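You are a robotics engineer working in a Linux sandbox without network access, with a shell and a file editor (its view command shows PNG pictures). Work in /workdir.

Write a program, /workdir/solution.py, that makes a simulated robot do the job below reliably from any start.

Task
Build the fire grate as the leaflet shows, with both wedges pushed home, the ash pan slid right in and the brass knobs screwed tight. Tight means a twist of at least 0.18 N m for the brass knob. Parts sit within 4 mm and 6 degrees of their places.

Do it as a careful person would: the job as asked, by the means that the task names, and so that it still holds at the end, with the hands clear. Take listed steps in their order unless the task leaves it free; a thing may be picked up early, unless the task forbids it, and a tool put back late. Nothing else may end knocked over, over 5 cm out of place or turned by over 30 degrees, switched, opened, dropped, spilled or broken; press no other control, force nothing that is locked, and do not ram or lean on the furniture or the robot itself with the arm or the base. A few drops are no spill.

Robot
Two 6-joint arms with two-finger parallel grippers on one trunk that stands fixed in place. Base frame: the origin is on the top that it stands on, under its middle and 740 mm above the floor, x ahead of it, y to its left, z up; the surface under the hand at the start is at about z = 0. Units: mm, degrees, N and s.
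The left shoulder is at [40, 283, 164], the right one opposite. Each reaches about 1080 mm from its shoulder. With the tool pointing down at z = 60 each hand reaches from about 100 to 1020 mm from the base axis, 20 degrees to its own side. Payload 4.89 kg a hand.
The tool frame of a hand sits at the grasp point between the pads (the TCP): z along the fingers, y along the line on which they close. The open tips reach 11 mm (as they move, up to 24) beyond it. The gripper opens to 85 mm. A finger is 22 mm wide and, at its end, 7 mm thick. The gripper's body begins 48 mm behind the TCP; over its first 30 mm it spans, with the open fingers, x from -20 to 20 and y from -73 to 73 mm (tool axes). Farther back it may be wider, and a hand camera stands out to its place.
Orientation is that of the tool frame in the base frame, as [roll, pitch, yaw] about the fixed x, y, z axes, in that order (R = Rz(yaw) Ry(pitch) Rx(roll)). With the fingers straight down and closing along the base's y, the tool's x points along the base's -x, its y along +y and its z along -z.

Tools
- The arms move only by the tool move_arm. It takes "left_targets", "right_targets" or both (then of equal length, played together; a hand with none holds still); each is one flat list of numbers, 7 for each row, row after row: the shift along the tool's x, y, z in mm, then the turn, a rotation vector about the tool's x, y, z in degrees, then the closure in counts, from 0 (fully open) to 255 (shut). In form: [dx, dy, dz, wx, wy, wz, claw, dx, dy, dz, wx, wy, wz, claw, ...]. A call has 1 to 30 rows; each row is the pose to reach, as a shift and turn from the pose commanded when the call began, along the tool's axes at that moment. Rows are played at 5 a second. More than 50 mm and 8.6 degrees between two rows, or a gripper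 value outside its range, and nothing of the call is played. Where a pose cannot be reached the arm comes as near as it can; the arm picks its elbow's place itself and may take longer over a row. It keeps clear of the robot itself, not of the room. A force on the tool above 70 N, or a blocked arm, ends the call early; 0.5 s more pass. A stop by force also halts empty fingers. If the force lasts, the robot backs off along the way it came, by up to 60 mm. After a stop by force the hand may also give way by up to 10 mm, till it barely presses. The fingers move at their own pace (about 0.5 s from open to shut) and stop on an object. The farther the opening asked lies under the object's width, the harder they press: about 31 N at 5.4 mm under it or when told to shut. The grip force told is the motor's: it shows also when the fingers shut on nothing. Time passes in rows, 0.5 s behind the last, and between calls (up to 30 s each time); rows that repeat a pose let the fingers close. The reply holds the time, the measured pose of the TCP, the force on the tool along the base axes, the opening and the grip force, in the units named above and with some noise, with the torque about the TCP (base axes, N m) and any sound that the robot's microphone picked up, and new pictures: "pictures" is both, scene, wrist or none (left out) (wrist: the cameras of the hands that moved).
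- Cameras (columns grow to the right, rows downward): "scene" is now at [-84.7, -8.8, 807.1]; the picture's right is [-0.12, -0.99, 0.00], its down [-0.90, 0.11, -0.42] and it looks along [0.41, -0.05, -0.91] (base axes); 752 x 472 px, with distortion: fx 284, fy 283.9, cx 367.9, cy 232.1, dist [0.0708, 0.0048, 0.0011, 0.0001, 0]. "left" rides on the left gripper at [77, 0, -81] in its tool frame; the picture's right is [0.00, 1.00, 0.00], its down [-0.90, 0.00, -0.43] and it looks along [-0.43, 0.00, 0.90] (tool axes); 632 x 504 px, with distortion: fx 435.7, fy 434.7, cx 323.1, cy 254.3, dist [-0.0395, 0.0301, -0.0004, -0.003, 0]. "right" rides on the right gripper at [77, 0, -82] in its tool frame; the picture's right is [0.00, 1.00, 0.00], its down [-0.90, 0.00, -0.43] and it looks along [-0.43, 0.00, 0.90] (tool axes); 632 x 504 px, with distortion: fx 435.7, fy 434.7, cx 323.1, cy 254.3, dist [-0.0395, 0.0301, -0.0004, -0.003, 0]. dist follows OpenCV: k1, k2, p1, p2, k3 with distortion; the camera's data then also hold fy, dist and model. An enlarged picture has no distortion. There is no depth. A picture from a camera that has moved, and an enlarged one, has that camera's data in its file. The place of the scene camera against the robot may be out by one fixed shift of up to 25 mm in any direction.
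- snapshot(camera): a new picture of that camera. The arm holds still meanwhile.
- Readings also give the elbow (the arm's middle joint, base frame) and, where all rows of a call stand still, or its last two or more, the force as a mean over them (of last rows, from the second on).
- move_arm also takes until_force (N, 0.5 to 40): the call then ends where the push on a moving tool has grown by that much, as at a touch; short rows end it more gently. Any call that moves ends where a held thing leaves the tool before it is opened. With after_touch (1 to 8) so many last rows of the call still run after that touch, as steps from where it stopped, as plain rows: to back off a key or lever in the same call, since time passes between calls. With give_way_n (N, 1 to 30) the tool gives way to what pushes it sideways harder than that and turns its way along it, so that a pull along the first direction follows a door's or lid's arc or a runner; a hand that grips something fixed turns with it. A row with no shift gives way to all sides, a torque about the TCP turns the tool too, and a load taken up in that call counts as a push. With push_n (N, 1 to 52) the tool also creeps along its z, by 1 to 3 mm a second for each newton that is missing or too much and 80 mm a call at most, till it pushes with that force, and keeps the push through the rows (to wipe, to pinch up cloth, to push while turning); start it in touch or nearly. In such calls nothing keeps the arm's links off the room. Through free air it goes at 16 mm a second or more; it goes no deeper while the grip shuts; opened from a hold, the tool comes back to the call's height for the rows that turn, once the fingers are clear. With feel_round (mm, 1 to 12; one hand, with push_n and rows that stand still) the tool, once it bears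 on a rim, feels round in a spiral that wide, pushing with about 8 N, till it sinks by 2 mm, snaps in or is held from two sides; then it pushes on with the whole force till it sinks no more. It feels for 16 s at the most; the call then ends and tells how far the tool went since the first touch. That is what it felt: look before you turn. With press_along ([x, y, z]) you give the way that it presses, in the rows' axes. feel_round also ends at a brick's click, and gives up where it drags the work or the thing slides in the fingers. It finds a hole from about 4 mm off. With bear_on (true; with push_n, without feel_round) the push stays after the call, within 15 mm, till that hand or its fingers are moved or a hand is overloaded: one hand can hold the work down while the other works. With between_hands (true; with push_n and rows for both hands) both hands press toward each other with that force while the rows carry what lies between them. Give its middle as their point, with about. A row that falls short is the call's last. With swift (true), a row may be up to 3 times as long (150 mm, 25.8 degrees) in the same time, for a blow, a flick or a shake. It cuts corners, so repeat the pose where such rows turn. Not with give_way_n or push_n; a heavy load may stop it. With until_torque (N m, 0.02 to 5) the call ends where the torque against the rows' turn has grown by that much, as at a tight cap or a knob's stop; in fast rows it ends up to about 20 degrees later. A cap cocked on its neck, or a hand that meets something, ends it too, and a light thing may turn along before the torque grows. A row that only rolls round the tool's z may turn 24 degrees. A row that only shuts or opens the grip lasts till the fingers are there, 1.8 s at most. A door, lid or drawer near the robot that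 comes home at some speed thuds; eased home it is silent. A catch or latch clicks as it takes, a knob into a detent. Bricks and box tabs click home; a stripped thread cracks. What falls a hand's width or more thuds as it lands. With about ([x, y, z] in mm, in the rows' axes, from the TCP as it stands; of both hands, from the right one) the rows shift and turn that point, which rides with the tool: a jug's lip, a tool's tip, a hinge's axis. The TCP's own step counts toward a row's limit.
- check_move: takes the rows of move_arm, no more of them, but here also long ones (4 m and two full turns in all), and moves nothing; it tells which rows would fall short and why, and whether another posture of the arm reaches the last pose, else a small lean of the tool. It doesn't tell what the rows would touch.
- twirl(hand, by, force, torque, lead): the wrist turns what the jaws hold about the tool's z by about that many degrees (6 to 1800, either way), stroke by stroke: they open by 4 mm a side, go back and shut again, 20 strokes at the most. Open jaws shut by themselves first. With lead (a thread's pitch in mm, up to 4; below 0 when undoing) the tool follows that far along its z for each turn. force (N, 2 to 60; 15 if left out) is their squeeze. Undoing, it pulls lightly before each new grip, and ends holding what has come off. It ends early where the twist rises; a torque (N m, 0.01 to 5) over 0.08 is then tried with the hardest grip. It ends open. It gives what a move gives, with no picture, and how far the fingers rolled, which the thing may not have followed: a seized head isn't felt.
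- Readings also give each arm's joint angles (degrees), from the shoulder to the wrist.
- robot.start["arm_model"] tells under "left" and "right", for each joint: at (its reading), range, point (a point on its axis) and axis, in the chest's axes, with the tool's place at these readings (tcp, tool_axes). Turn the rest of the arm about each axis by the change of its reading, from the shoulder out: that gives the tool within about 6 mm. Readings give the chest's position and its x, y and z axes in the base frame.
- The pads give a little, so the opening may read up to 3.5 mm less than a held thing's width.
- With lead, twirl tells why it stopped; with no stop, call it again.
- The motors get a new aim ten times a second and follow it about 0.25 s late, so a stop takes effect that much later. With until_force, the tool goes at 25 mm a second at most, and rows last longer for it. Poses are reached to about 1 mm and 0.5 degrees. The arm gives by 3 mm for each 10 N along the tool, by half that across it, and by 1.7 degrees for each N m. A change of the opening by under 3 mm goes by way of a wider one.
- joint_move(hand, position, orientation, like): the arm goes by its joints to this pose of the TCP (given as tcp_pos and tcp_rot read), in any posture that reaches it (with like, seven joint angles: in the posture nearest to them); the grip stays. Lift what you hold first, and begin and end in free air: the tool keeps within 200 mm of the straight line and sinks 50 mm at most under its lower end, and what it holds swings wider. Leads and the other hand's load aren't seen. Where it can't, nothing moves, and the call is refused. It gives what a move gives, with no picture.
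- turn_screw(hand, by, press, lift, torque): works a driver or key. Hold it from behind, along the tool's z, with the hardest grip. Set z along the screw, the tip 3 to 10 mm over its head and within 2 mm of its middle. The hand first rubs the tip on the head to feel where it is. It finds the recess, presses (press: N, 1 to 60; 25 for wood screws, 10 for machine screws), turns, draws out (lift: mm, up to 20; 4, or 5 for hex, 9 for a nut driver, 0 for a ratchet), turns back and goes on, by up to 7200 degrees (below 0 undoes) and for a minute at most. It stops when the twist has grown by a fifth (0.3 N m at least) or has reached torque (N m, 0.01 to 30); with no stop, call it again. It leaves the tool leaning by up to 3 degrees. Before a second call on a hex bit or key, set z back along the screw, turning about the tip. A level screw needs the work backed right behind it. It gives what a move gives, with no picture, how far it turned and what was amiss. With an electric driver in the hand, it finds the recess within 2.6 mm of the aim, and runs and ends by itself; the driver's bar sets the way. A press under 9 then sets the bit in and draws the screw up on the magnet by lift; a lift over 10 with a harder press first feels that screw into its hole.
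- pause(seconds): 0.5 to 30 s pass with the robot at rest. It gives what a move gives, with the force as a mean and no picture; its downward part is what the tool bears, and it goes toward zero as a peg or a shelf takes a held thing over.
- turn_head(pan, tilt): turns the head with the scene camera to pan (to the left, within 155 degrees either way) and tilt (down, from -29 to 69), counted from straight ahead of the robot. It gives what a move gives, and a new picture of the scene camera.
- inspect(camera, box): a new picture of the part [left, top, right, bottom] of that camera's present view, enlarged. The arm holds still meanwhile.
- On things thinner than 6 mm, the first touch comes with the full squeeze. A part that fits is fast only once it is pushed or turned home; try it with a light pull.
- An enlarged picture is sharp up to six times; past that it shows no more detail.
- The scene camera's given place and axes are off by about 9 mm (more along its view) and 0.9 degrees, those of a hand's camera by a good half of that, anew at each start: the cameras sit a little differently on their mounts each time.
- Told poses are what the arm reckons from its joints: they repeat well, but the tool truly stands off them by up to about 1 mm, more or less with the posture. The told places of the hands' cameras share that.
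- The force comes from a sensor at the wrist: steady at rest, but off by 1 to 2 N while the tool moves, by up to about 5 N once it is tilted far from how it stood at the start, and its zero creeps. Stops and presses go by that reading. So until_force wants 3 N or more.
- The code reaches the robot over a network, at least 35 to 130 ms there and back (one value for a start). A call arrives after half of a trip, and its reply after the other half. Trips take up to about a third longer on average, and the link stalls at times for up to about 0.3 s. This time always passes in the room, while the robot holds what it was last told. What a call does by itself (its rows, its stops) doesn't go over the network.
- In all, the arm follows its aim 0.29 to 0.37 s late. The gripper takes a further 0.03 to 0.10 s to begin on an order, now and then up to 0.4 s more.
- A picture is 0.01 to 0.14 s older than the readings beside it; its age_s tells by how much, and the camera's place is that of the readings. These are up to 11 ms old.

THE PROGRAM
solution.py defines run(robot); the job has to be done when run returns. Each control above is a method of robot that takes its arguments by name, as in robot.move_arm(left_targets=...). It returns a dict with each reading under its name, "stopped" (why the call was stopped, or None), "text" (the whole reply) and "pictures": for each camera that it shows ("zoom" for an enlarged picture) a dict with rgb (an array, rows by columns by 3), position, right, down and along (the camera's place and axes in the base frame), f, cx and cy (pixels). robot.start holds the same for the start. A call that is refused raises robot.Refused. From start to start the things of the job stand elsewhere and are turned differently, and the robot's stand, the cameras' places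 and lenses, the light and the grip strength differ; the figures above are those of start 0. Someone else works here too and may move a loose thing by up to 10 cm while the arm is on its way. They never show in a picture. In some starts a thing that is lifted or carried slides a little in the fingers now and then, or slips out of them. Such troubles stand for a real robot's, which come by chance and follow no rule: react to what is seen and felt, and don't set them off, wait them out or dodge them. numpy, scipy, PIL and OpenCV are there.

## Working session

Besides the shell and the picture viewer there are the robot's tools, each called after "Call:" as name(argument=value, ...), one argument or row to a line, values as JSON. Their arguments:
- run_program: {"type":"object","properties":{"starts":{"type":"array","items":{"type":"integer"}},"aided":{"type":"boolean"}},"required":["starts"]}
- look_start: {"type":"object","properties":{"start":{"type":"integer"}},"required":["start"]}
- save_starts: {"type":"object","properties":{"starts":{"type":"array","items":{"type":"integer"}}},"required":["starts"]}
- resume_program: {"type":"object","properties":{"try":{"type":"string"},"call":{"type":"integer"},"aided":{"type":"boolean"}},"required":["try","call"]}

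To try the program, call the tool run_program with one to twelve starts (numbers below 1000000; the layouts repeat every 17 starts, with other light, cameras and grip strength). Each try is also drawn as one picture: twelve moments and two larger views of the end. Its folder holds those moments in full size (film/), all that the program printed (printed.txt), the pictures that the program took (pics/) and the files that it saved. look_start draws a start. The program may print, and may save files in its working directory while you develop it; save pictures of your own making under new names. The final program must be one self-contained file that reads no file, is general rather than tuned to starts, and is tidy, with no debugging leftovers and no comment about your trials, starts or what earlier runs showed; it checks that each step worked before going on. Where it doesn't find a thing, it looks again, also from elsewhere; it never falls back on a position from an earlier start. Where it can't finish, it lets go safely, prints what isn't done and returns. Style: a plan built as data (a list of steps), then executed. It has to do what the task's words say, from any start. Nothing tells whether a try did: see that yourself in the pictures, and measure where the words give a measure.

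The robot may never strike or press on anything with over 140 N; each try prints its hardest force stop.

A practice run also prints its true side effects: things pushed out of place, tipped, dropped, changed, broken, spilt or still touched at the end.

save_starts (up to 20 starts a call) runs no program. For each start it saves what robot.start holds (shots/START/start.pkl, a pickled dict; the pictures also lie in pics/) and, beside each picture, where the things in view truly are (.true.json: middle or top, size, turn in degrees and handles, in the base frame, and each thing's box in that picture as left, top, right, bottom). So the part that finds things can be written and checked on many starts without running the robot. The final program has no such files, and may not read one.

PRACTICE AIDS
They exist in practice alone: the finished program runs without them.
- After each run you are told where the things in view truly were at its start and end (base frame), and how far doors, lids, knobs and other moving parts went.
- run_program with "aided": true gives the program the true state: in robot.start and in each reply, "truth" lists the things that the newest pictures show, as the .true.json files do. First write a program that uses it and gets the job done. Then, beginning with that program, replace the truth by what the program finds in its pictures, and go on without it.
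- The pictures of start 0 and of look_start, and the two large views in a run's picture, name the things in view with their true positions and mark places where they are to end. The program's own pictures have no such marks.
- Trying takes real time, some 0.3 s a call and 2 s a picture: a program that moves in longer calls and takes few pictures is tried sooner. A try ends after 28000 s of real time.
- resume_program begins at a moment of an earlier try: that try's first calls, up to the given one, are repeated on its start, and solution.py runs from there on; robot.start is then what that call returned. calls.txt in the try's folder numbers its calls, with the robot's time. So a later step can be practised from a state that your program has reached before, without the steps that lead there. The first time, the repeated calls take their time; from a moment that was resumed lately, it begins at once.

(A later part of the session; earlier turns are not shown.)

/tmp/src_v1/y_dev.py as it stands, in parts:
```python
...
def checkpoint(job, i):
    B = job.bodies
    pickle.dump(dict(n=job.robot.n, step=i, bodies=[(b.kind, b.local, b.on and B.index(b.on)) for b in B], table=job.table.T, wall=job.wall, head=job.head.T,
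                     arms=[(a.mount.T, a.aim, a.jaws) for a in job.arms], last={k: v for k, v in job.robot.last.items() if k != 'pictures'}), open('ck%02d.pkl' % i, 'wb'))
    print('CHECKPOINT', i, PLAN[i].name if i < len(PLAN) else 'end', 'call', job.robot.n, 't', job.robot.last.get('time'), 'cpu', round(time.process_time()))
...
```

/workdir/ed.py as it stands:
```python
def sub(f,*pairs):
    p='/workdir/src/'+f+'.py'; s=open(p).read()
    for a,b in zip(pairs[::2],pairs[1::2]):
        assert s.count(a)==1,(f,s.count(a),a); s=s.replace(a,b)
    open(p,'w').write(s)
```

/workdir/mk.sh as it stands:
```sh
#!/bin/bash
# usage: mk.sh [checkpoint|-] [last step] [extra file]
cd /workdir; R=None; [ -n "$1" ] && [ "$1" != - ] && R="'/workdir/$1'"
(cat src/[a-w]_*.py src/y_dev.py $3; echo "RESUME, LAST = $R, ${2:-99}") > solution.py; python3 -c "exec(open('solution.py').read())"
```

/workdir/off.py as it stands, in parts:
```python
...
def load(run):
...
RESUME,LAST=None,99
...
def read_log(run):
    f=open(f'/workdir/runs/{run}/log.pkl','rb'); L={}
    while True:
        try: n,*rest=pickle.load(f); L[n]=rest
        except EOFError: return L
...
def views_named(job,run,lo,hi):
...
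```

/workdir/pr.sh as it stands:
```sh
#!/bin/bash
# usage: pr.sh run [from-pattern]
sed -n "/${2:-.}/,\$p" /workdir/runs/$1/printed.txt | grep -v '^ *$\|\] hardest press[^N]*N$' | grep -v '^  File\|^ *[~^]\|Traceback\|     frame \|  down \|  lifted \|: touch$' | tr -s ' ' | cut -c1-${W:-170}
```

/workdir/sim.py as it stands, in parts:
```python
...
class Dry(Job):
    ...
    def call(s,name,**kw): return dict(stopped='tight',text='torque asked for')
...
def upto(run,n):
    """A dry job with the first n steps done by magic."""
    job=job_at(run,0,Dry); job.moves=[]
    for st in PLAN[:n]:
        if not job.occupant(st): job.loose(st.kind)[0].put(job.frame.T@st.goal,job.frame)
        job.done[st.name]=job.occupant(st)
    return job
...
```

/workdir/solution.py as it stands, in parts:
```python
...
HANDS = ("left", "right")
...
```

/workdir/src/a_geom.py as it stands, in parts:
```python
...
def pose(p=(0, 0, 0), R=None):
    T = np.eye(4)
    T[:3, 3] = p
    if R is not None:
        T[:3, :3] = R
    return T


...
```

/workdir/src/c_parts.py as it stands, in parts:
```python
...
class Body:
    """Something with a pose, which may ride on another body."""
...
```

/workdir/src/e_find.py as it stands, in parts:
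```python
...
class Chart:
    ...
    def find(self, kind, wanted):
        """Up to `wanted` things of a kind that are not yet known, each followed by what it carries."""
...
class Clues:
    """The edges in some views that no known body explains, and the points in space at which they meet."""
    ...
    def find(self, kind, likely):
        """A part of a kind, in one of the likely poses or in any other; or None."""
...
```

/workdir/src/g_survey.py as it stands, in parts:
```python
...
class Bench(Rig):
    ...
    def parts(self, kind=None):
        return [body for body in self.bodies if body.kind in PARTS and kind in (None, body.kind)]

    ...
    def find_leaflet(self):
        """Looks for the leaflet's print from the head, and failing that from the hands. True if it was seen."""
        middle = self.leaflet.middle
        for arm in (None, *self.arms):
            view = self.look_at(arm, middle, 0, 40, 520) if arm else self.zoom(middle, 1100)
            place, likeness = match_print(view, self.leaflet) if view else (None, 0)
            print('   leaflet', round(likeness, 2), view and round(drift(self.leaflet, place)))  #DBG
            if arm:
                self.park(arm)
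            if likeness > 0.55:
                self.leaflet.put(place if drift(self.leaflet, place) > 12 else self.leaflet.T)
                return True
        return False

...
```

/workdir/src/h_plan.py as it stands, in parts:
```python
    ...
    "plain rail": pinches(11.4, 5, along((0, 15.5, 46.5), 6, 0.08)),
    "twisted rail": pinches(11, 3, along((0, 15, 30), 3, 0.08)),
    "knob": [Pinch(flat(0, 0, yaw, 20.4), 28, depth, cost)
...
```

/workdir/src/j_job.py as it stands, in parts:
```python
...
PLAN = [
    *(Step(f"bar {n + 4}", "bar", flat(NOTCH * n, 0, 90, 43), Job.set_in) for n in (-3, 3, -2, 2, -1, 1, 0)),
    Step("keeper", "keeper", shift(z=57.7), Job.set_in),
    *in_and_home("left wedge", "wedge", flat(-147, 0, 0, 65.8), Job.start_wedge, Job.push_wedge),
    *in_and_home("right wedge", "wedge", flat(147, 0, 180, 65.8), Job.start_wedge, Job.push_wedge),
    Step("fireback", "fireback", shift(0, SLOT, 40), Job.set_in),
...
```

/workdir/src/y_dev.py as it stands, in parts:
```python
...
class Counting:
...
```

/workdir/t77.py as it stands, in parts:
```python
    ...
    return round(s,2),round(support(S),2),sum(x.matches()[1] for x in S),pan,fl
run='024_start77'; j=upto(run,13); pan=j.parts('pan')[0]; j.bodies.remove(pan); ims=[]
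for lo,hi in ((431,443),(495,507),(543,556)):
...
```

```bash
cd /workdir; cat > t.py <<'E'
from ed import sub
sub('y_dev',"""            c = pickle.load(open(RESUME, 'rb')); robot = Counting(robot, c['n']); robot.start = pickle.load(open(os.path.dirname(RESUME) + '/start.pkl', 'rb'))""",
"""            import glob; f = min(glob.glob(RESUME), key=lambda f: abs(pickle.load(open(f, 'rb')).get('time', 0) - robot.start['time']))
            c = pickle.load(open(f, 'rb')); c['last'] = c['last'] or dict(robot.start)
            robot = Counting(robot, c['n']); robot.start = pickle.load(open(os.path.dirname(f) + '/start.pkl', 'rb'))""",
"a.mount.local, a.aim, a.jaws = m, aim, jaws","a.mount.local, a.aim, a.jaws = m, a.T if aim is None else aim, jaws")
E
python3 t.py; cat >> sim.py <<'E'
def fake_ck(run,step,picture,calm=True,current=None):
    """A checkpoint for a clean run at the call that took a picture."""
    import shutil
    ns=sorted(int(os.path.basename(f).split('_')[0]) for f in glob.glob(f'/workdir/runs/{run}/pics/*.png'))[3:]
    calls=[l.split() for l in open(f'/workdir/runs/{run}/calls.txt') if l.split()[-1] in ('snapshot','inspect')]; call=calls[ns.index(picture)]
    j=upto(run,step); j.robot.n=int(call[0]); j.robot.last={}
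    if current is not None: j.current=Body('knob',pose(current))
    if step>13 or run=='024_start77':
        pass
    d=os.getcwd(); os.chdir('/tmp'); j.checkpoint(PLAN[step],True); os.chdir(d)
    c=pickle.load(open('/tmp/ck%02d.pkl'%step,'rb')); c.update(last=None,time=float(call[1]),calm=calm,arms=[(m,None,85) for m,_,_ in c['arms']])
    pickle.dump(c,open(f'/workdir/runs/{run}/ckx{picture}.pkl','wb')); shutil.copy(f'/workdir/shots/{run.split("start")[1]}/start.pkl',f'/workdir/runs/{run}/'); print(run,picture,'call',call); return c
E
ls runs/024_start85/pics | grep png | grep '^4[3-6]'; python3 - <<'E'
from sim import *
run='024_start77'
j=upto(run,13); tw=j.parts('twisted rail')[0]; j.bodies.remove(tw); f=Clues(views_named(j,run,402,414),j.table,j.bodies).find('twisted rail',[tw.T])
for p,cur in ((428,(580,400,0)),(493,(200,70,0))):
    c=fake_ck(run,13,p,False,cur); c['bodies']=[(k,f.T if k=='twisted rail' else T,o) for k,T,o in c['bodies']]; pickle.dump(c,open(f'runs/{run}/ckx{p}.pkl','wb'))
E
```

```text
436_right.png
437_zoom.png
438_zoom.png
445_right.png
446_zoom.png
447_zoom.png
453_left.png
459_left.png
460_zoom.png
465_left.png
466_zoom.png
467_zoom.png
   found twisted rail 2.45 [ 450.3 -174.8    6.6] [-0.  0. -1.]
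CK 13 ash pan in call 381 t None cpu 6
024_start77 428 call ['381', '747.2', 's', 'inspect']
CK 13 ash pan in call 443 t None cpu 6
024_start77 493 call ['443', '897.5', 's', 'inspect']
```

```bash
cd /workdir; python3 -c "
from sim import *
fake_ck('024_start85',13,447)"; ./mk.sh "runs/024_start*/ckx*.pkl" 15; tail -1 solution.py
```

```text
CK 13 ash pan in call 399 t None cpu 1
024_start85 447 call ['399', '791.6', 's', 'inspect']
RESUME, LAST = '/workdir/runs/024_start*/ckx*.pkl', 15
```

Call:
resume_program(
  try="024_start85",
  call=399,
  aided=true,
)

```text
start 85: the program ran to its end; ended at 897 s after 46 calls; force stops 0; side effects: none; picture: runs/026_start85/film.png
truly, at the start (base frame, mm): grate frame middle [371.0, 14.0, 44.0], turned 89.0 degrees; grate bar middle [270.0, 440.0, 20.0], turned -8.0 degrees; grate bar middle [49.0, 177.0, 20.0], turned -97.0 degrees; grate bar middle [418.0, 313.0, 20.0], turned 84.0 degrees; grate bar middle [233.0, 321.0, 20.0], turned 7.0 degrees; grate bar middle [252.0, 275.0, 20.0], turned 5.0 degrees; grate bar middle [294.0, 207.0, 20.0], turned 2.0 degrees; grate bar middle [285.0, 172.0, 20.0], turned 0.0 degrees; flat keeper middle [318.0, -391.0, 4.0], turned 99.0 degrees; bright wedge middle [486.0, -166.0, 9.0], turned -20.0 degrees; front post middle [445.0, -356.0, 69.0], turned -90.0 degrees; bright wedge middle [389.0, -322.0, 9.0], turned -78.0 degrees; front post middle [445.0, -414.0, 69.0], turned -90.0 degrees; plain rail middle [173.0, -18.0, 6.0], turned -91.0 degrees; twisted rail middle [132.0, -250.0, 6.0], turned 14.0 degrees; arched fireback middle [515.0, -310.0, 54.0], turned -90.0 degrees
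truly, at the end (base frame, mm): grate frame middle [371.0, 14.0, 44.0], turned 89.0 degrees; grate bar middle [367.0, 76.0, 63.0], turned 178.0 degrees; grate bar middle [366.0, 14.0, 63.0], turned -1.0 degrees; grate bar middle [364.0, -79.0, 63.0], turned -1.0 degrees; grate bar middle [366.0, -17.0, 63.0], turned -2.0 degrees; grate bar middle [364.0, -48.0, 63.0], turned -1.0 degrees; grate bar middle [368.0, 107.0, 63.0], turned -1.0 degrees; grate bar middle [367.0, 45.0, 63.0], turned -1.0 degrees; flat keeper middle [366.0, 14.0, 62.0], turned 88.0 degrees; bright wedge middle [368.0, 137.0, 75.0], turned 89.0 degrees; front post middle [445.0, -356.0, 69.0], turned -90.0 degrees; bright wedge middle [363.0, -109.0, 75.0], turned -92.0 degrees; plain rail middle [173.0, -18.0, 6.0], turned -91.0 degrees; twisted rail middle [132.0, -250.0, 6.0], turned 14.0 degrees; arched fireback middle [273.0, 16.0, 86.0], turned 89.0 degrees; ash pan middle [377.0, 14.0, 14.0], turned 89.0 degrees
```

Call:
resume_program(
  try="024_start77",
  call=443,
  aided=true,
)

```text
start 77: the program ran to its end; ended at 1390 s after 203 calls; force stops 0; side effects: none; picture: runs/027_start77/film.png
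truly, at the start (base frame, mm): grate frame middle [378.0, 42.0, 44.0], turned -90.0 degrees; grate bar middle [182.0, 540.0, 20.0], turned -58.0 degrees; grate bar middle [308.0, 417.0, 20.0], turned 56.0 degrees; grate bar middle [159.0, 244.0, 20.0], turned -83.0 degrees; grate bar middle [415.0, 373.0, 20.0], turned -110.0 degrees; grate bar middle [274.0, 319.0, 20.0], turned -3.0 degrees; grate bar middle [310.0, 255.0, 20.0], turned 4.0 degrees; grate bar middle [311.0, 212.0, 20.0], turned 8.0 degrees; flat keeper middle [303.0, -282.0, 4.0], turned -92.0 degrees; bright wedge middle [358.0, -211.0, 9.0], turned 86.0 degrees; front post middle [445.0, -306.0, 69.0], turned -90.0 degrees; bright wedge middle [373.0, -333.0, 9.0], turned 3.0 degrees; front post middle [445.0, -364.0, 69.0], turned -90.0 degrees; plain rail middle [101.0, -183.0, 6.0], turned 63.0 degrees; twisted rail middle [234.0, -96.0, 6.0], turned 94.0 degrees; arched fireback middle [515.0, -260.0, 54.0], turned -90.0 degrees
truly, at the end (base frame, mm): grate frame middle [378.0, 42.0, 44.0], turned -90.0 degrees; grate bar middle [383.0, 42.0, 63.0], turned -180.0 degrees; grate bar middle [384.0, 104.0, 63.0], turned 0.0 degrees; grate bar middle [383.0, 73.0, 63.0], turned 0.0 degrees; grate bar middle [383.0, -52.0, 63.0], turned 180.0 degrees; grate bar middle [383.0, -21.0, 63.0], turned 0.0 degrees; grate bar middle [384.0, 135.0, 63.0], turned 0.0 degrees; grate bar middle [383.0, 10.0, 63.0], turned 0.0 degrees; flat keeper middle [384.0, 42.0, 62.0], turned -90.0 degrees; bright wedge middle [384.0, 165.0, 75.0], turned 90.0 degrees; front post middle [445.0, -306.0, 69.0], turned -90.0 degrees; bright wedge middle [383.0, -82.0, 75.0], turned -91.0 degrees; front post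 middle [445.0, -364.0, 69.0], turned -90.0 degrees; plain rail middle [101.0, -183.0, 6.0], turned 63.0 degrees; twisted rail middle [450.0, -174.0, 6.0], turned 45.0 degrees; arched fireback middle [476.0, 41.0, 86.0], turned -90.0 degrees
```

```bash
cd /workdir; ./pr.sh 026_start85; ./pr.sh 027_start77; ls runs/026_start85/*.jpg runs/027_start77/*.jpg
```

```text
CK 13 ash pan in call 399 t 791.6 cpu 1
 move pan [567. 340. 0.] left at [ 0. -73.3 28.6] z [ 0. 0. -1.] open 36 cost 1.4
 look 403 0.88 [ 0.4 -1.9 0. 0. 0. -0.1]
 grip 409 [0.44, 0.77] [-0.9 0.1 1.4 -0.1 6. -0.1]
 grip 416 [0.68, 0.88] [ 1.2 -0.1 -1. 0.3 7.1 0. ]
 pan 418 0 F [ 0.7 -0.3 -5.6] M [ 6. -15. 4.] w 13.9
 pan 419 1 F [ 1.6 -0.4 -5.4] M [10. -4. 6.] w 13.9
 pan 420 2 F [ 1. -0.4 -5.3] M [ 7. -10. 4.] w 13.9
 pan 421 3 F [ 2.3 -0.5 0. ] M [10. 31. 4.] w 13.9
 pan 422 4 F [ 0.5 -0.2 -1. ] M [5. 6. 2.] w 13.9
 pan 423 5 F [ 1.6 -0.4 -2. ] M [-6. 13. 1.] w 13.9
 seat 429 [0.8, 0.86] [ 0.5 -47.8 -0.7 -0. -0. -0. ]
ash pan in: 47.8 mm from its place
CK 14 ash pan home call 430 t 856.3 cpu 3
 pan home 438 [ 1.1 -0.6 0.8 0.2 -0.1 0.3] F [ 1.4 0.4 -1.1] M [-2. 4. -3.] w 0.0
 seat 443 [0.81, 0.85] [ 0.3 0.9 -0.2 0. -0. 0. ]
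ash pan home: 1.0 mm from its place
CK 15 left post call 445 t 896.8 cpu 4
undone ['left post', 'right post', 'plain rail']
 leaflet 0.59 9
CK 13 ash pan in call 459 t 937.6 cpu 4
 move pan [572. 450. 0.] left at [ 0. -73.3 28.6] z [ 0. 0. -1.] open 36 cost 1.1
 look 461 0.0 [-9. -5.9 0. 0. 0. 7.6]
Trouble: the pan is not where it was
 @ 461 perform/start_pan/fetch/pick_up/take/refit_part 
CK 13_461 ash pan in call 461 t 943.6 cpu 4
 leaflet 0.59 7
 doubt pan [592. 436. 13.] 0.0 1.2
 not found pan
 found pan 2.3 [203.8 70.6 11.8] [-0. -0. -1.]
 move pan [180. 71. 24.] left at [ 0. -73.3 -2.1] z [-0. -0. 1.] open 36 cost 1.4
 look 541 0.79 [ 0.5 1.5 0. -0. 0. -0.3]
 grip 547 [0.9, 0.82] [ 0.1 0.1 -1.4 -1.1 1.7 -0.2]
 move pan [179. 69. 87.] right at [-10.3 58.9 29.3] z [ 0.7 0. -0.7] open 25 cost 6.0
 grip 554 [0.58, 0.85] [-1.8 0.4 -0.1 1.2 -2.8 -0. ]
 move pan [188. 53. -0.] left at [ 0. -73.3 28.6] z [ 0. 0. -1.] open 28 cost 1.7
 look 587 0.09 [-0.9 10.7 0. 0. 0. 0.2]
Trouble: the pan is not where it was
 @ 587 perform/start_pan/fetch/pick_up/take/refit_part 
CK 13_587 ash pan in call 587 t 1254.0 cpu 30
 leaflet 0.59 8
 doubt pan [205. 70. 13.] 0.04 0.9
 found pan 2.37 [189.9 139.3 12.6] [ 0. -0. -1.]
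 move pan [174. 123. 2.] left at [ 0. -73.3 28.6] z [ 0. 0. -1.] open 28 cost 1.8
 look 608 0.73 [-0.6 -3. -0.1 -0. -0. 0.1]
 grip 614 [0.53, 0.9] [-1.9 0.1 4.3 -0.2 0.2 -0.2]
 grip 620 [0.91, 0.84] [ 0.5 0.1 -0.9 0.4 1. 0.2]
 pan 622 0 F [ 0. 1.6 -3.3] M [-22. 32. 0.] w 13.9
 pan 623 1 F [-0.6 0.4 -3.6] M [-9. 23. -1.] w 13.9
 pan 624 2 F [-0.9 0.7 -3.3] M [-10. 19. -2.] w 13.9
 pan 625 3 F [-0.8 0.9 -4.3] M [-15. 20. -2.] w 13.9
 pan 626 4 F [-1. 0.5 -3.6] M [-19. 11. -3.] w 13.9
 pan 627 5 F [-0.1 0.3 -3.7] M [-12. 23. -2.] w 13.9
 seat 633 [0.82, 0.91] [ -0.5 -47.1 -1.2 -0. 0. 0.1]
ash pan in: 47.2 mm from its place
CK 14 ash pan home call 634 t 1357.3 cpu 39
 pan home 640 [ 1.8 -0. 0.6 -0. -0.1 0.1] F [-1.7 -0.2 0.4] M [-4. -1. -3.] w 0.0
 seat 645 [0.72, 0.81] [ 0.3 0.9 -0.6 0. 0. -0.5]
ash pan home: 1.1 mm from its place
CK 15 left post call 646 t 1389.5 cpu 40
undone ['left post', 'right post', 'plain rail']
runs/026_start85/o0403_look.jpg
runs/026_start85/o0409_grip.jpg
runs/026_start85/o0416_grip.jpg
runs/026_start85/o0429_seat.jpg
runs/026_start85/o0443_seat.jpg
runs/027_start77/o0461_look.jpg
runs/027_start77/o0541_look.jpg
runs/027_start77/o0547_grip.jpg
runs/027_start77/o0554_grip.jpg
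runs/027_start77/o0587_look.jpg
runs/027_start77/o0608_look.jpg
runs/027_start77/o0614_grip.jpg
runs/027_start77/o0620_grip.jpg
runs/027_start77/o0633_seat.jpg
runs/027_start77/o0645_seat.jpg
```

```bash
cd /workdir; sed -i 's/if likeness > 0.55:/if likeness > 0.48:/' src/g_survey.py; python3 - <<'E'
from off import *
for r in ['026_start85','027_start77']+[os.path.basename(x) for x in sorted(glob.glob('runs/022*'))]:
    L=read_log(r); print(r,[max(v[2].get(h+'_finger_force',0) for v in L.values()) for h in HANDS])
E
cat simall.sh; ./mk.sh - 99; awk 'length>120' solution.py | grep -v DBG | head -5 | cut -c1-140
```

```text
026_start85 [29.3, 21.5]
027_start77 [37.3, 32.8]
022_start68 [36.4, 36.6]
022_start69 [28.3, 28.5]
022_start70 [35.4, 35.7]
022_start71 [25.5, 25.5]
022_start72 [36.5, 36.5]
022_start73 [24.5, 24.6]
022_start74 [40.6, 40.4]
022_start75 [24.3, 24.7]
022_start76 [41.6, 41.4]
022_start93 [25.5, 25.6]
#!/bin/bash
cd /workdir; (OMP_NUM_THREADS=1 python3 sim.py $(head -8 layouts.txt) > v/l1.txt 2>&1 &  OMP_NUM_THREADS=1 python3 sim.py $(tail -9 layouts.txt) > v/l2.txt 2>&1; wait); cat v/l1.txt v/l2.txt
    return [grasp for grasp in grasps(Body(kind, shift(z=100))) if (grasp.cost < 2.4 if grasp.steady else kind == "pan")]
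            with open('log.pkl', 'ab') as fh: pickle.dump((s.n, name, kw, {k: ({c: {a: b for a, b in p.items() if a != 'rgb'} for c, p in v.
                extra = [l[:230] for l in r['text'].split('\n') if not l.startswith(('left_', 'right_', 'time', 'chest', 'head', 'left joint
                if extra: print('      [%d]' % s.n, *[e.replace('the force on the tool changed by as much as was asked; the commanded pose n
            for q, o in zip(uv[ok], s.outline[ok]): cv2.circle(im, tuple(int(round(a * 16)) for a in q), 13, ((0, 0, 255) if s.body is bodie
```

Call:
run_program(
  starts=[85,82,89,90,91,92,94,95,96,97,98,102],
  aided=true,
)

```text
start 85: the program ran to its end; ended at 1903 s after 700 calls; force stops 0; side effects: none; picture: runs/028_start85/film.png
truly, at the start (base frame, mm): grate frame middle [371.0, 14.0, 44.0], turned 89.0 degrees; grate bar middle [270.0, 440.0, 20.0], turned -8.0 degrees; grate bar middle [49.0, 177.0, 20.0], turned -97.0 degrees; grate bar middle [418.0, 313.0, 20.0], turned 84.0 degrees; grate bar middle [233.0, 321.0, 20.0], turned 7.0 degrees; grate bar middle [252.0, 275.0, 20.0], turned 5.0 degrees; grate bar middle [294.0, 207.0, 20.0], turned 2.0 degrees; grate bar middle [285.0, 172.0, 20.0], turned 0.0 degrees; flat keeper middle [318.0, -391.0, 4.0], turned 99.0 degrees; bright wedge middle [486.0, -166.0, 9.0], turned -20.0 degrees; front post middle [445.0, -356.0, 69.0], turned -90.0 degrees; bright wedge middle [389.0, -322.0, 9.0], turned -78.0 degrees; front post middle [445.0, -414.0, 69.0], turned -90.0 degrees; plain rail middle [173.0, -18.0, 6.0], turned -91.0 degrees; twisted rail middle [132.0, -250.0, 6.0], turned 14.0 degrees; arched fireback middle [515.0, -310.0, 54.0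], turned -90.0 degrees
truly, at the end (base frame, mm): grate frame middle [371.0, 14.0, 44.0], turned 89.0 degrees; grate bar middle [368.0, 76.0, 63.0], turned 178.0 degrees; grate bar middle [366.0, 14.0, 63.0], turned -2.0 degrees; grate bar middle [364.0, -80.0, 63.0], turned -1.0 degrees; grate bar middle [365.0, -17.0, 63.0], turned -1.0 degrees; grate bar middle [364.0, -48.0, 63.0], turned -1.0 degrees; grate bar middle [369.0, 107.0, 63.0], turned -1.0 degrees; grate bar middle [367.0, 45.0, 63.0], turned -1.0 degrees; flat keeper middle [366.0, 14.0, 62.0], turned 89.0 degrees; bright wedge middle [369.0, 137.0, 75.0], turned 89.0 degrees; front post middle [460.0, -110.0, 83.0], turned -94.0 degrees; bright wedge middle [363.0, -109.0, 75.0], turned -91.0 degrees; front post middle [466.0, 133.0, 83.0], turned -95.0 degrees; plain rail middle [463.0, 12.0, 86.0], turned -91.0 degrees; twisted rail middle [462.0, 11.0, 132.0], turned 89.0 degrees; arched fireback middle [273.0, 17.0, 86.0], turned 89.0 degrees

start 82: the program ran to its end; ended at 1530 s after 589 calls; force stops 0; side effects: none; picture: runs/028_start82/film.png
truly, at the start (base frame, mm): grate frame middle [418.0, 50.0, 44.0], turned -87.0 degrees; grate bar middle [303.0, 547.0, 20.0], turned -166.0 degrees; grate bar middle [359.0, 469.0, 20.0], turned 21.0 degrees; grate bar middle [271.0, 326.0, 20.0], turned 86.0 degrees; grate bar middle [364.0, 292.0, 20.0], turned 84.0 degrees; grate bar middle [208.0, 283.0, 20.0], turned -104.0 degrees; grate bar middle [127.0, 203.0, 20.0], turned 71.0 degrees; grate bar middle [173.0, 36.0, 20.0], turned 152.0 degrees; flat keeper middle [459.0, -447.0, 4.0], turned 179.0 degrees; bright wedge middle [434.0, -188.0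, 9.0], turned -2.0 degrees; front post middle [445.0, -306.0, 69.0], turned -90.0 degrees; bright wedge middle [371.0, -298.0, 9.0], turned -89.0 degrees; front post middle [445.0, -364.0, 69.0], turned -90.0 degrees; plain rail middle [253.0, -283.0, 6.0], turned -90.0 degrees; twisted rail middle [153.0, -167.0, 6.0], turned 93.0 degrees; arched fireback middle [515.0, -260.0, 54.0], turned -90.0 degrees
truly, at the end (base frame, mm): grate frame middle [418.0, 50.0, 44.0], turned -87.0 degrees; grate bar middle [428.0, -43.0, 63.0], turned 3.0 degrees; grate bar middle [417.0, 143.0, 63.0], turned 3.0 degrees; grate bar middle [424.0, 19.0, 63.0], turned -177.0 degrees; grate bar middle [420.0, 112.0, 63.0], turned 3.0 degrees; grate bar middle [423.0, 50.0, 63.0], turned 3.0 degrees; grate bar middle [421.0, 81.0, 63.0], turned -177.0 degrees; grate bar middle [426.0, -12.0, 63.0], turned -177.0 degrees; flat keeper middle [423.0, 50.0, 62.0], turned -87.0 degrees; bright wedge middle [416.0, 174.0, 75.0], turned 93.0 degrees; front post middle [333.0, -77.0, 83.0], turned -90.0 degrees; bright wedge middle [430.0, -73.0, 75.0], turned -87.0 degrees; front post middle [319.0, 166.0, 83.0], turned 0.0 degrees; plain rail middle [326.0, 44.0, 86.0], turned -87.0 degrees; twisted rail middle [326.0, 45.0, 132.0], turned 93.0 degrees; arched fireback middle [515.0, 55.0, 86.0], turned -87.0 degrees

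start 89: the program ran to its end; ended at 1856 s after 651 calls; force stops 0; side effects: none; picture: runs/028_start89/film.png
truly, at the start (base frame, mm): grate frame middle [323.0, -69.0, 44.0], turned 9.0 degrees; grate bar middle [240.0, 467.0, 20.0], turned -171.0 degrees; grate bar middle [95.0, 303.0, 20.0], turned -178.0 degrees; grate bar middle [232.0, 124.0, 20.0], turned 176.0 degrees; grate bar middle [222.0, 255.0, 20.0], turned 2.0 degrees; grate bar middle [287.0, 211.0, 20.0], turned 7.0 degrees; grate bar middle [266.0, 172.0, 20.0], turned -1.0 degrees; grate bar middle [462.0, 138.0, 20.0], turned 17.0 degrees; flat keeper middle [317.0, -488.0, 4.0], turned 98.0 degrees; bright wedge middle [346.0, -294.0, 9.0], turned -113.0 degrees; front post middle [445.0, -406.0, 69.0], turned -90.0 degrees; bright wedge middle [397.0, -382.0, 9.0], turned -97.0 degrees; front post middle [445.0, -464.0, 69.0], turned -90.0 degrees; plain rail middle [260.0, -370.0, 6.0], turned -90.0 degrees; twisted rail middle [185.0, -382.0, 6.0], turned -85.0 degrees; arched fireback middle [515.0, -360.0, 54.0], turned -90.0 degrees
truly, at the end (base frame, mm): grate frame middle [323.0, -69.0, 44.0], turned 9.0 degrees; grate bar middle [323.0, -64.0, 63.0], turned -81.0 degrees; grate bar middle [354.0, -59.0, 63.0], turned 98.0 degrees; grate bar middle [415.0, -50.0, 63.0], turned -81.0 degrees; grate bar middle [292.0, -69.0, 63.0], turned 99.0 degrees; grate bar middle [262.0, -73.0, 63.0], turned -81.0 degrees; grate bar middle [384.0, -55.0, 63.0], turned -81.0 degrees; grate bar middle [231.0, -78.0, 63.0], turned 98.0 degrees; flat keeper middle [322.0, -64.0, 62.0], turned -171.0 degrees; bright wedge middle [201.0, -82.0, 75.0], turned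 -171.0 degrees; front post middle [216.0, -178.0, 83.0], turned 6.0 degrees; bright wedge middle [444.0, -46.0, 75.0], turned 8.0 degrees; front post middle [458.0, -141.0, 83.0], turned 5.0 degrees; plain rail middle [337.0, -159.0, 86.0], turned 9.0 degrees; twisted rail middle [337.0, -160.0, 132.0], turned -171.0 degrees; arched fireback middle [308.0, 29.0, 86.0], turned 9.0 degrees

start 90: the program ran to its end; ended at 1760 s after 626 calls; force stops 0; side effects: none; picture: runs/028_start90/film.png
truly, at the start (base frame, mm): grate frame middle [364.0, 57.0, 44.0], turned -89.0 degrees; grate bar middle [337.0, 514.0, 20.0], turned -163.0 degrees; grate bar middle [240.0, 453.0, 20.0], turned -2.0 degrees; grate bar middle [333.0, 384.0, 20.0], turned 26.0 degrees; grate bar middle [136.0, 70.0, 20.0], turned -63.0 degrees; grate bar middle [280.0, 312.0, 20.0], turned 3.0 degrees; grate bar middle [109.0, 207.0, 20.0], turned -1.0 degrees; grate bar middle [440.0, 332.0, 20.0], turned -93.0 degrees; flat keeper middle [262.0, -246.0, 4.0], turned -91.0 degrees; bright wedge middle [314.0, -138.0, 9.0], turned -122.0 degrees; front post middle [395.0, -306.0, 69.0], turned -90.0 degrees; bright wedge middle [312.0, -341.0, 9.0], turned 112.0 degrees; front post middle [395.0, -364.0, 69.0], turned -90.0 degrees; plain rail middle [215.0, -229.0, 6.0], turned 91.0 degrees; twisted rail middle [144.0, -264.0, 6.0], turned -91.0 degrees; arched fireback middle [465.0, -260.0, 54.0], turned -90.0 degrees
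truly, at the end (base frame, mm): grate frame middle [364.0, 57.0, 44.0], turned -89.0 degrees; grate bar middle [367.0, 150.0, 63.0], turned -179.0 degrees; grate bar middle [369.0, 88.0, 63.0], turned 2.0 degrees; grate bar middle [372.0, -36.0, 63.0], turned 1.0 degrees; grate bar middle [370.0, 26.0, 63.0], turned 1.0 degrees; grate bar middle [371.0, -5.0, 63.0], turned 1.0 degrees; grate bar middle [369.0, 57.0, 63.0], turned 1.0 degrees; grate bar middle [369.0, 119.0, 63.0], turned -179.0 degrees; flat keeper middle [369.0, 57.0, 62.0], turned -89.0 degrees; bright wedge middle [367.0, 180.0, 75.0], turned 91.0 degrees; front post middle [275.0, -67.0, 83.0], turned -92.0 degrees; bright wedge middle [372.0, -66.0, 75.0], turned -89.0 degrees; front post middle [270.0, 177.0, 83.0], turned -2.0 degrees; plain rail middle [272.0, 55.0, 86.0], turned -89.0 degrees; twisted rail middle [273.0, 55.0, 132.0], turned -89.0 degrees; arched fireback middle [462.0, 59.0, 86.0], turned -89.0 degrees

start 91: the program did not end by itself; ended at 0 s after 0 calls; force stops 0; side effects: none; picture: runs/028_start91/film.png
truly, at the start (base frame, mm): grate frame middle [300.0, 67.0, 44.0], turned -3.0 degrees; grate bar middle [286.0, 535.0, 20.0], turned 0.0 degrees; grate bar middle [227.0, 483.0, 20.0], turned 7.0 degrees; grate bar middle [244.0, 347.0, 20.0], turned -31.0 degrees; grate bar middle [159.0, 626.0, 20.0], turned -46.0 degrees; grate bar middle [350.0, 341.0, 20.0], turned -82.0 degrees; grate bar middle [87.0, 258.0, 20.0], turned 50.0 degrees; grate bar middle [291.0, 222.0, 20.0], turned -180.0 degrees; flat keeper middle [254.0, -205.0, 4.0], turned -83.0 degrees; bright wedge middle [346.0, -158.0, 9.0], turned 29.0 degrees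; front post middle [395.0, -256.0, 69.0], turned -90.0 degrees; bright wedge middle [326.0, -324.0, 9.0], turned -38.0 degrees; front post middle [395.0, -314.0, 69.0], turned -90.0 degrees; plain rail middle [44.0, -279.0, 6.0], turned -172.0 degrees; twisted rail middle [91.0, 4.0, 6.0], turned 91.0 degrees; arched fireback middle [465.0, -210.0, 54.0], turned -90.0 degrees
truly, at the end (base frame, mm): grate frame middle [300.0, 67.0, 44.0], turned -3.0 degrees; grate bar middle [286.0, 535.0, 20.0], turned 0.0 degrees; grate bar middle [227.0, 483.0, 20.0], turned 7.0 degrees; grate bar middle [244.0, 347.0, 20.0], turned -31.0 degrees; grate bar middle [159.0, 626.0, 20.0], turned -46.0 degrees; grate bar middle [350.0, 341.0, 20.0], turned -82.0 degrees; grate bar middle [87.0, 258.0, 20.0], turned 50.0 degrees; grate bar middle [291.0, 222.0, 20.0], turned -180.0 degrees; flat keeper middle [254.0, -205.0, 4.0], turned -83.0 degrees; bright wedge middle [346.0, -158.0, 9.0], turned 29.0 degrees; front post middle [395.0, -256.0, 69.0], turned -90.0 degrees; bright wedge middle [326.0, -324.0, 9.0], turned -38.0 degrees; front post middle [395.0, -314.0, 69.0], turned -90.0 degrees; plain rail middle [44.0, -279.0, 6.0], turned -172.0 degrees; twisted rail middle [91.0, 4.0, 6.0], turned 91.0 degrees; arched fireback middle [465.0, -210.0, 54.0], turned -90.0 degrees

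start 92: the program did not end by itself; ended at 50 s after 29 calls; force stops 0; side effects: none; picture: runs/028_start92/film.png
truly, at the start (base frame, mm): grate frame middle [407.0, -47.0, 44.0], turned -96.0 degrees; grate bar middle [233.0, 395.0, 20.0], turned -179.0 degrees; grate bar middle [136.0, 44.0, 20.0], turned -123.0 degrees; grate bar middle [249.0, 331.0, 20.0], turned -20.0 degrees; grate bar middle [113.0, 215.0, 20.0], turned -146.0 degrees; grate bar middle [399.0, 470.0, 20.0], turned 17.0 degrees; grate bar middle [314.0, 150.0, 20.0], turned 0.0 degrees; grate bar middle [285.0, 122.0, 20.0], turned 0.0 degrees; flat keeper middle [310.0, -371.0, 4.0], turned -90.0 degrees; bright wedge middle [384.0, -237.0, 9.0], turned -32.0 degrees; front post middle [445.0, -406.0, 69.0], turned -90.0 degrees; bright wedge middle [438.0, -306.0, 9.0], turned -120.0 degrees; front post middle [445.0, -464.0, 69.0], turned -90.0 degrees; plain rail middle [247.0, -417.0, 6.0], turned -86.0 degrees; twisted rail middle [147.0, -228.0, 6.0], turned 74.0 degrees; arched fireback middle [515.0, -360.0, 54.0], turned -90.0 degrees
truly, at the end (base frame, mm): grate frame middle [407.0, -47.0, 44.0], turned -96.0 degrees; grate bar middle [233.0, 395.0, 20.0], turned -179.0 degrees; grate bar middle [136.0, 44.0, 20.0], turned -123.0 degrees; grate bar middle [249.0, 331.0, 20.0], turned -20.0 degrees; grate bar middle [113.0, 215.0, 20.0], turned -146.0 degrees; grate bar middle [399.0, 470.0, 20.0], turned 17.0 degrees; grate bar middle [314.0, 150.0, 20.0], turned 0.0 degrees; grate bar middle [285.0, 122.0, 20.0], turned 0.0 degrees; flat keeper middle [310.0, -371.0, 4.0], turned -90.0 degrees; bright wedge middle [384.0, -237.0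, 9.0], turned -32.0 degrees; front post middle [445.0, -406.0, 69.0], turned -90.0 degrees; bright wedge middle [438.0, -306.0, 9.0], turned -120.0 degrees; front post middle [445.0, -464.0, 69.0], turned -90.0 degrees; plain rail middle [247.0, -417.0, 6.0], turned -86.0 degrees; twisted rail middle [147.0, -228.0, 6.0], turned 74.0 degrees; arched fireback middle [515.0, -360.0, 54.0], turned -90.0 degrees
   frame [0.34, 0.43, 0.35, 0.8]

start 94: the program ran to its end; ended at 1663 s after 611 calls; force stops 0; side effects: none; picture: runs/028_start94/film.png
truly, at the start (base frame, mm): grate frame middle [378.0, 42.0, 44.0], turned -90.0 degrees; grate bar middle [308.0, 417.0, 20.0], turned 56.0 degrees; grate bar middle [159.0, 244.0, 20.0], turned -83.0 degrees; grate bar middle [415.0, 373.0, 20.0], turned -110.0 degrees; grate bar middle [274.0, 319.0, 20.0], turned -3.0 degrees; grate bar middle [310.0, 255.0, 20.0], turned 4.0 degrees; grate bar middle [311.0, 212.0, 20.0], turned 8.0 degrees; flat keeper middle [303.0, -282.0, 4.0], turned -92.0 degrees; bright wedge middle [358.0, -211.0, 9.0], turned 86.0 degrees; front post middle [445.0, -306.0, 69.0], turned -90.0 degrees; bright wedge middle [373.0, -333.0, 9.0], turned 3.0 degrees; front post middle [445.0, -364.0, 69.0], turned -90.0 degrees; plain rail middle [101.0, -183.0, 6.0], turned 63.0 degrees; twisted rail middle [234.0, -96.0, 6.0], turned 94.0 degrees; arched fireback middle [515.0, -260.0, 54.0], turned -90.0 degrees; ash pan middle [592.0, 437.0, 14.0], turned 55.0 degrees
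truly, at the end (base frame, mm): grate frame middle [378.0, 42.0, 44.0], turned -90.0 degrees; grate bar middle [384.0, 41.0, 63.0], turned 180.0 degrees; grate bar middle [384.0, 104.0, 63.0], turned 0.0 degrees; grate bar middle [383.0, 72.0, 63.0], turned 0.0 degrees; grate bar middle [383.0, -52.0, 63.0], turned 180.0 degrees; grate bar middle [383.0, -21.0, 63.0], turned 0.0 degrees; grate bar middle [384.0, 134.0, 63.0], turned 0.0 degrees; grate bar middle [383.0, 10.0, 63.0], turned 0.0 degrees; flat keeper middle [383.0, 42.0, 62.0], turned -90.0 degrees; bright wedge middle [384.0, 165.0, 75.0], turned 90.0 degrees; front post middle [286.0, -80.0, 83.0], turned -94.0 degrees; bright wedge middle [383.0, -82.0, 75.0], turned -90.0 degrees; front post middle [286.0, 164.0, 83.0], turned -3.0 degrees; plain rail middle [286.0, 42.0, 86.0], turned -90.0 degrees; twisted rail middle [286.0, 42.0, 132.0], turned 90.0 degrees; arched fireback middle [476.0, 41.0, 86.0], turned -90.0 degrees

start 95: the program ran to its end; ended at 1480 s after 612 calls; force stops 0; side effects: none; picture: runs/028_start95/film.png
truly, at the start (base frame, mm): grate frame middle [400.0, 72.0, 44.0], turned -91.0 degrees; grate bar middle [311.0, 527.0, 20.0], turned 135.0 degrees; grate bar middle [292.0, 419.0, 20.0], turned -11.0 degrees; grate bar middle [492.0, 233.0, 20.0], turned 179.0 degrees; grate bar middle [237.0, 245.0, 20.0], turned -97.0 degrees; grate bar middle [425.0, 389.0, 20.0], turned 88.0 degrees; grate bar middle [138.0, 16.0, 20.0], turned 167.0 degrees; grate bar middle [114.0, 252.0, 20.0], turned 54.0 degrees; flat keeper middle [390.0, -375.0, 4.0], turned 86.0 degrees; bright wedge middle [467.0, -178.0, 9.0], turned -125.0 degrees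; front post middle [445.0, -306.0, 69.0], turned -90.0 degrees; bright wedge middle [218.0, -265.0, 9.0], turned 96.0 degrees; front post middle [445.0, -364.0, 69.0], turned -90.0 degrees; plain rail middle [295.0, -270.0, 6.0], turned -91.0 degrees; twisted rail middle [153.0, -169.0, 6.0], turned -78.0 degrees; arched fireback middle [515.0, -260.0, 54.0], turned -90.0 degrees
truly, at the end (base frame, mm): grate frame middle [400.0, 72.0, 44.0], turned -91.0 degrees; grate bar middle [404.0, -22.0, 63.0], turned -1.0 degrees; grate bar middle [406.0, 134.0, 63.0], turned -1.0 degrees; grate bar middle [404.0, 40.0, 63.0], turned 179.0 degrees; grate bar middle [405.0, 9.0, 63.0], turned 179.0 degrees; grate bar middle [407.0, 165.0, 63.0], turned -1.0 degrees; grate bar middle [405.0, 103.0, 63.0], turned 179.0 degrees; grate bar middle [405.0, 72.0, 63.0], turned 179.0 degrees; flat keeper middle [405.0, 72.0, 62.0], turned 89.0 degrees; bright wedge middle [403.0, -51.0, 75.0], turned -91.0 degrees; front post middle [307.0, -49.0, 83.0], turned -94.0 degrees; bright wedge middle [407.0, 194.0, 75.0], turned 89.0 degrees; front post middle [309.0, 195.0, 83.0], turned -4.0 degrees; plain rail middle [308.0, 73.0, 86.0], turned -91.0 degrees; twisted rail middle [308.0, 73.0, 132.0], turned -91.0 degrees; arched fireback middle [498.0, 70.0, 86.0], turned -91.0 degrees

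start 96: the program ran to its end; ended at 1941 s after 698 calls; force stops 0; side effects: none; picture: runs/028_start96/film.png
truly, at the start (base frame, mm): grate frame middle [370.0, -49.0, 44.0], turned -90.0 degrees; grate bar middle [298.0, 253.0, 20.0], turned 175.0 degrees; grate bar middle [380.0, 478.0, 20.0], turned 20.0 degrees; grate bar middle [301.0, 293.0, 20.0], turned 1.0 degrees; grate bar middle [144.0, 41.0, 20.0], turned -60.0 degrees; grate bar middle [287.0, 158.0, 20.0], turned 0.0 degrees; grate bar middle [228.0, 366.0, 20.0], turned 23.0 degrees; grate bar middle [225.0, 43.0, 20.0], turned -96.0 degrees; flat keeper middle [306.0, -374.0, 4.0], turned -89.0 degrees; bright wedge middle [389.0, -219.0, 9.0], turned -156.0 degrees; front post middle [445.0, -406.0, 69.0], turned -90.0 degrees; bright wedge middle [390.0, -379.0, 9.0], turned -95.0 degrees; front post middle [445.0, -464.0, 69.0], turned -90.0 degrees; plain rail middle [260.0, -370.0, 6.0], turned -90.0 degrees; twisted rail middle [178.0, -389.0, 6.0], turned -103.0 degrees; arched fireback middle [515.0, -360.0, 54.0], turned -90.0 degrees
truly, at the end (base frame, mm): grate frame middle [370.0, -49.0, 44.0], turned -90.0 degrees; grate bar middle [376.0, -143.0, 63.0], turned -180.0 degrees; grate bar middle [375.0, -49.0, 63.0], turned 0.0 degrees; grate bar middle [375.0, 44.0, 63.0], turned 0.0 degrees; grate bar middle [375.0, -18.0, 63.0], turned 0.0 degrees; grate bar middle [375.0, 13.0, 63.0], turned 0.0 degrees; grate bar middle [376.0, -81.0, 63.0], turned 0.0 degrees; grate bar middle [376.0, -112.0, 63.0], turned 180.0 degrees; flat keeper middle [375.0, -49.0, 62.0], turned -90.0 degrees; bright wedge middle [375.0, 74.0, 75.0], turned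 90.0 degrees; front post middle [278.0, 72.0, 83.0], turned -4.0 degrees; bright wedge middle [376.0, -172.0, 75.0], turned -90.0 degrees; front post middle [278.0, -172.0, 83.0], turned -93.0 degrees; plain rail middle [278.0, -49.0, 86.0], turned -90.0 degrees; twisted rail middle [278.0, -50.0, 132.0], turned 90.0 degrees; arched fireback middle [468.0, -49.0, 86.0], turned -90.0 degrees

start 97: the program did not end by itself; ended at 52 s after 29 calls; force stops 0; side effects: none; picture: runs/028_start97/film.png
truly, at the start (base frame, mm): grate frame middle [367.0, 32.0, 44.0], turned -89.0 degrees; grate bar middle [313.0, 434.0, 20.0], turned -178.0 degrees; grate bar middle [235.0, 543.0, 20.0], turned -160.0 degrees; grate bar middle [307.0, 400.0, 20.0], turned 1.0 degrees; grate bar middle [190.0, 132.0, 20.0], turned 82.0 degrees; grate bar middle [186.0, 322.0, 20.0], turned 94.0 degrees; grate bar middle [302.0, 353.0, 20.0], turned 10.0 degrees; grate bar middle [316.0, 274.0, 20.0], turned 22.0 degrees; flat keeper middle [307.0, -273.0, 4.0], turned -88.0 degrees; bright wedge middle [373.0, -179.0, 9.0], turned 136.0 degrees; front post middle [445.0, -306.0, 69.0], turned -90.0 degrees; bright wedge middle [395.0, -273.0, 9.0], turned -87.0 degrees; front post middle [445.0, -364.0, 69.0], turned -90.0 degrees; plain rail middle [254.0, -273.0, 6.0], turned -90.0 degrees; twisted rail middle [132.0, -179.0, 6.0], turned -65.0 degrees; arched fireback middle [515.0, -260.0, 54.0], turned -90.0 degrees
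truly, at the end (base frame, mm): grate frame middle [367.0, 32.0, 44.0], turned -89.0 degrees; grate bar middle [313.0, 434.0, 20.0], turned -178.0 degrees; grate bar middle [307.0, 400.0, 20.0], turned 1.0 degrees; grate bar middle [190.0, 132.0, 20.0], turned 82.0 degrees; grate bar middle [186.0, 322.0, 20.0], turned 94.0 degrees; grate bar middle [302.0, 353.0, 20.0], turned 10.0 degrees; grate bar middle [316.0, 274.0, 20.0], turned 22.0 degrees; flat keeper middle [307.0, -273.0, 4.0], turned -88.0 degrees; bright wedge middle [373.0, -179.0, 9.0], turned 136.0 degrees; front post middle [445.0, -306.0, 69.0], turned -90.0 degrees; bright wedge middle [395.0, -273.0, 9.0], turned -87.0 degrees; front post middle [445.0, -364.0, 69.0], turned -90.0 degrees; plain rail middle [254.0, -273.0, 6.0], turned -90.0 degrees; twisted rail middle [132.0, -179.0, 6.0], turned -65.0 degrees; arched fireback middle [515.0, -260.0, 54.0], turned -90.0 degrees; ash pan middle [547.0, 353.0, 14.0], turned 34.0 degrees
   frame [0.36, 0.64, 0.3, 0.98]

start 98: the program did not end by itself; ended at 0 s after 0 calls; force stops 0; side effects: none; picture: runs/028_start98/film.png
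truly, at the start (base frame, mm): grate frame middle [334.0, 83.0, 44.0], turned 89.0 degrees; grate bar middle [157.0, 180.0, 20.0], turned -122.0 degrees; grate bar middle [282.0, 408.0, 20.0], turned -6.0 degrees; grate bar middle [332.0, 508.0, 20.0], turned -51.0 degrees; grate bar middle [286.0, 342.0, 20.0], turned -1.0 degrees; grate bar middle [265.0, 291.0, 20.0], turned -4.0 degrees; grate bar middle [509.0, 147.0, 20.0], turned -103.0 degrees; grate bar middle [129.0, -6.0, 20.0], turned 91.0 degrees; flat keeper middle [307.0, -265.0, 4.0], turned -89.0 degrees; bright wedge middle [380.0, -150.0, 9.0], turned -107.0 degrees; front post middle [445.0, -306.0, 69.0], turned -90.0 degrees; bright wedge middle [386.0, -313.0, 9.0], turned -104.0 degrees; front post middle [445.0, -364.0, 69.0], turned -90.0 degrees; plain rail middle [257.0, -262.0, 6.0], turned -88.0 degrees; twisted rail middle [135.0, -222.0, 6.0], turned 119.0 degrees; arched fireback middle [515.0, -260.0, 54.0], turned -90.0 degrees
truly, at the end (base frame, mm): grate frame middle [334.0, 83.0, 44.0], turned 89.0 degrees; grate bar middle [157.0, 180.0, 20.0], turned -122.0 degrees; grate bar middle [282.0, 408.0, 20.0], turned -6.0 degrees; grate bar middle [332.0, 508.0, 20.0], turned -51.0 degrees; grate bar middle [286.0, 342.0, 20.0], turned -1.0 degrees; grate bar middle [265.0, 291.0, 20.0], turned -4.0 degrees; grate bar middle [509.0, 147.0, 20.0], turned -103.0 degrees; grate bar middle [129.0, -6.0, 20.0], turned 91.0 degrees; flat keeper middle [307.0, -265.0, 4.0], turned -89.0 degrees; bright wedge middle [380.0, -150.0, 9.0], turned -107.0 degrees; front post middle [445.0, -306.0, 69.0], turned -90.0 degrees; bright wedge middle [386.0, -313.0, 9.0], turned -104.0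 degrees; front post middle [445.0, -364.0, 69.0], turned -90.0 degrees; plain rail middle [257.0, -262.0, 6.0], turned -88.0 degrees; twisted rail middle [135.0, -222.0, 6.0], turned 119.0 degrees; arched fireback middle [515.0, -260.0, 54.0], turned -90.0 degrees

start 102: the program ran to its end; ended at 1579 s after 578 calls; force stops 0; side effects: none; picture: runs/028_start102/film.png
truly, at the start (base frame, mm): grate frame middle [371.0, 14.0, 44.0], turned 89.0 degrees; grate bar middle [270.0, 440.0, 20.0], turned -8.0 degrees; grate bar middle [49.0, 177.0, 20.0], turned -97.0 degrees; grate bar middle [418.0, 313.0, 20.0], turned 84.0 degrees; grate bar middle [233.0, 321.0, 20.0], turned 7.0 degrees; grate bar middle [252.0, 275.0, 20.0], turned 5.0 degrees; grate bar middle [294.0, 207.0, 20.0], turned 2.0 degrees; grate bar middle [285.0, 172.0, 20.0], turned 0.0 degrees; flat keeper middle [318.0, -391.0, 4.0], turned 99.0 degrees; bright wedge middle [486.0, -166.0, 9.0], turned -20.0 degrees; front post middle [445.0, -356.0, 69.0], turned -90.0 degrees; bright wedge middle [389.0, -322.0, 9.0], turned -78.0 degrees; front post middle [445.0, -414.0, 69.0], turned -90.0 degrees; plain rail middle [173.0, -18.0, 6.0], turned -91.0 degrees; twisted rail middle [132.0, -250.0, 6.0], turned 14.0 degrees; arched fireback middle [515.0, -310.0, 54.0], turned -90.0 degrees
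truly, at the end (base frame, mm): grate frame middle [371.0, 14.0, 44.0], turned 89.0 degrees; grate bar middle [367.0, 76.0, 63.0], turned 179.0 degrees; grate bar middle [366.0, 14.0, 63.0], turned -2.0 degrees; grate bar middle [363.0, -79.0, 63.0], turned -1.0 degrees; grate bar middle [365.0, -17.0, 63.0], turned -1.0 degrees; grate bar middle [364.0, -48.0, 63.0], turned -2.0 degrees; grate bar middle [368.0, 107.0, 63.0], turned -1.0 degrees; grate bar middle [367.0, 45.0, 63.0], turned -1.0 degrees; flat keeper middle [366.0, 14.0, 62.0], turned 89.0 degrees; bright wedge middle [369.0, 138.0, 75.0], turned 89.0 degrees; front post middle [460.0, -110.0, 83.0], turned -95.0 degrees; bright wedge middle [363.0, -110.0, 75.0], turned -92.0 degrees; front post middle [466.0, 134.0, 83.0], turned -95.0 degrees; plain rail middle [463.0, 11.0, 86.0], turned -91.0 degrees; twisted rail middle [463.0, 12.0, 132.0], turned 89.0 degrees; arched fireback middle [274.0, 17.0, 86.0], turned 89.0 degrees
```

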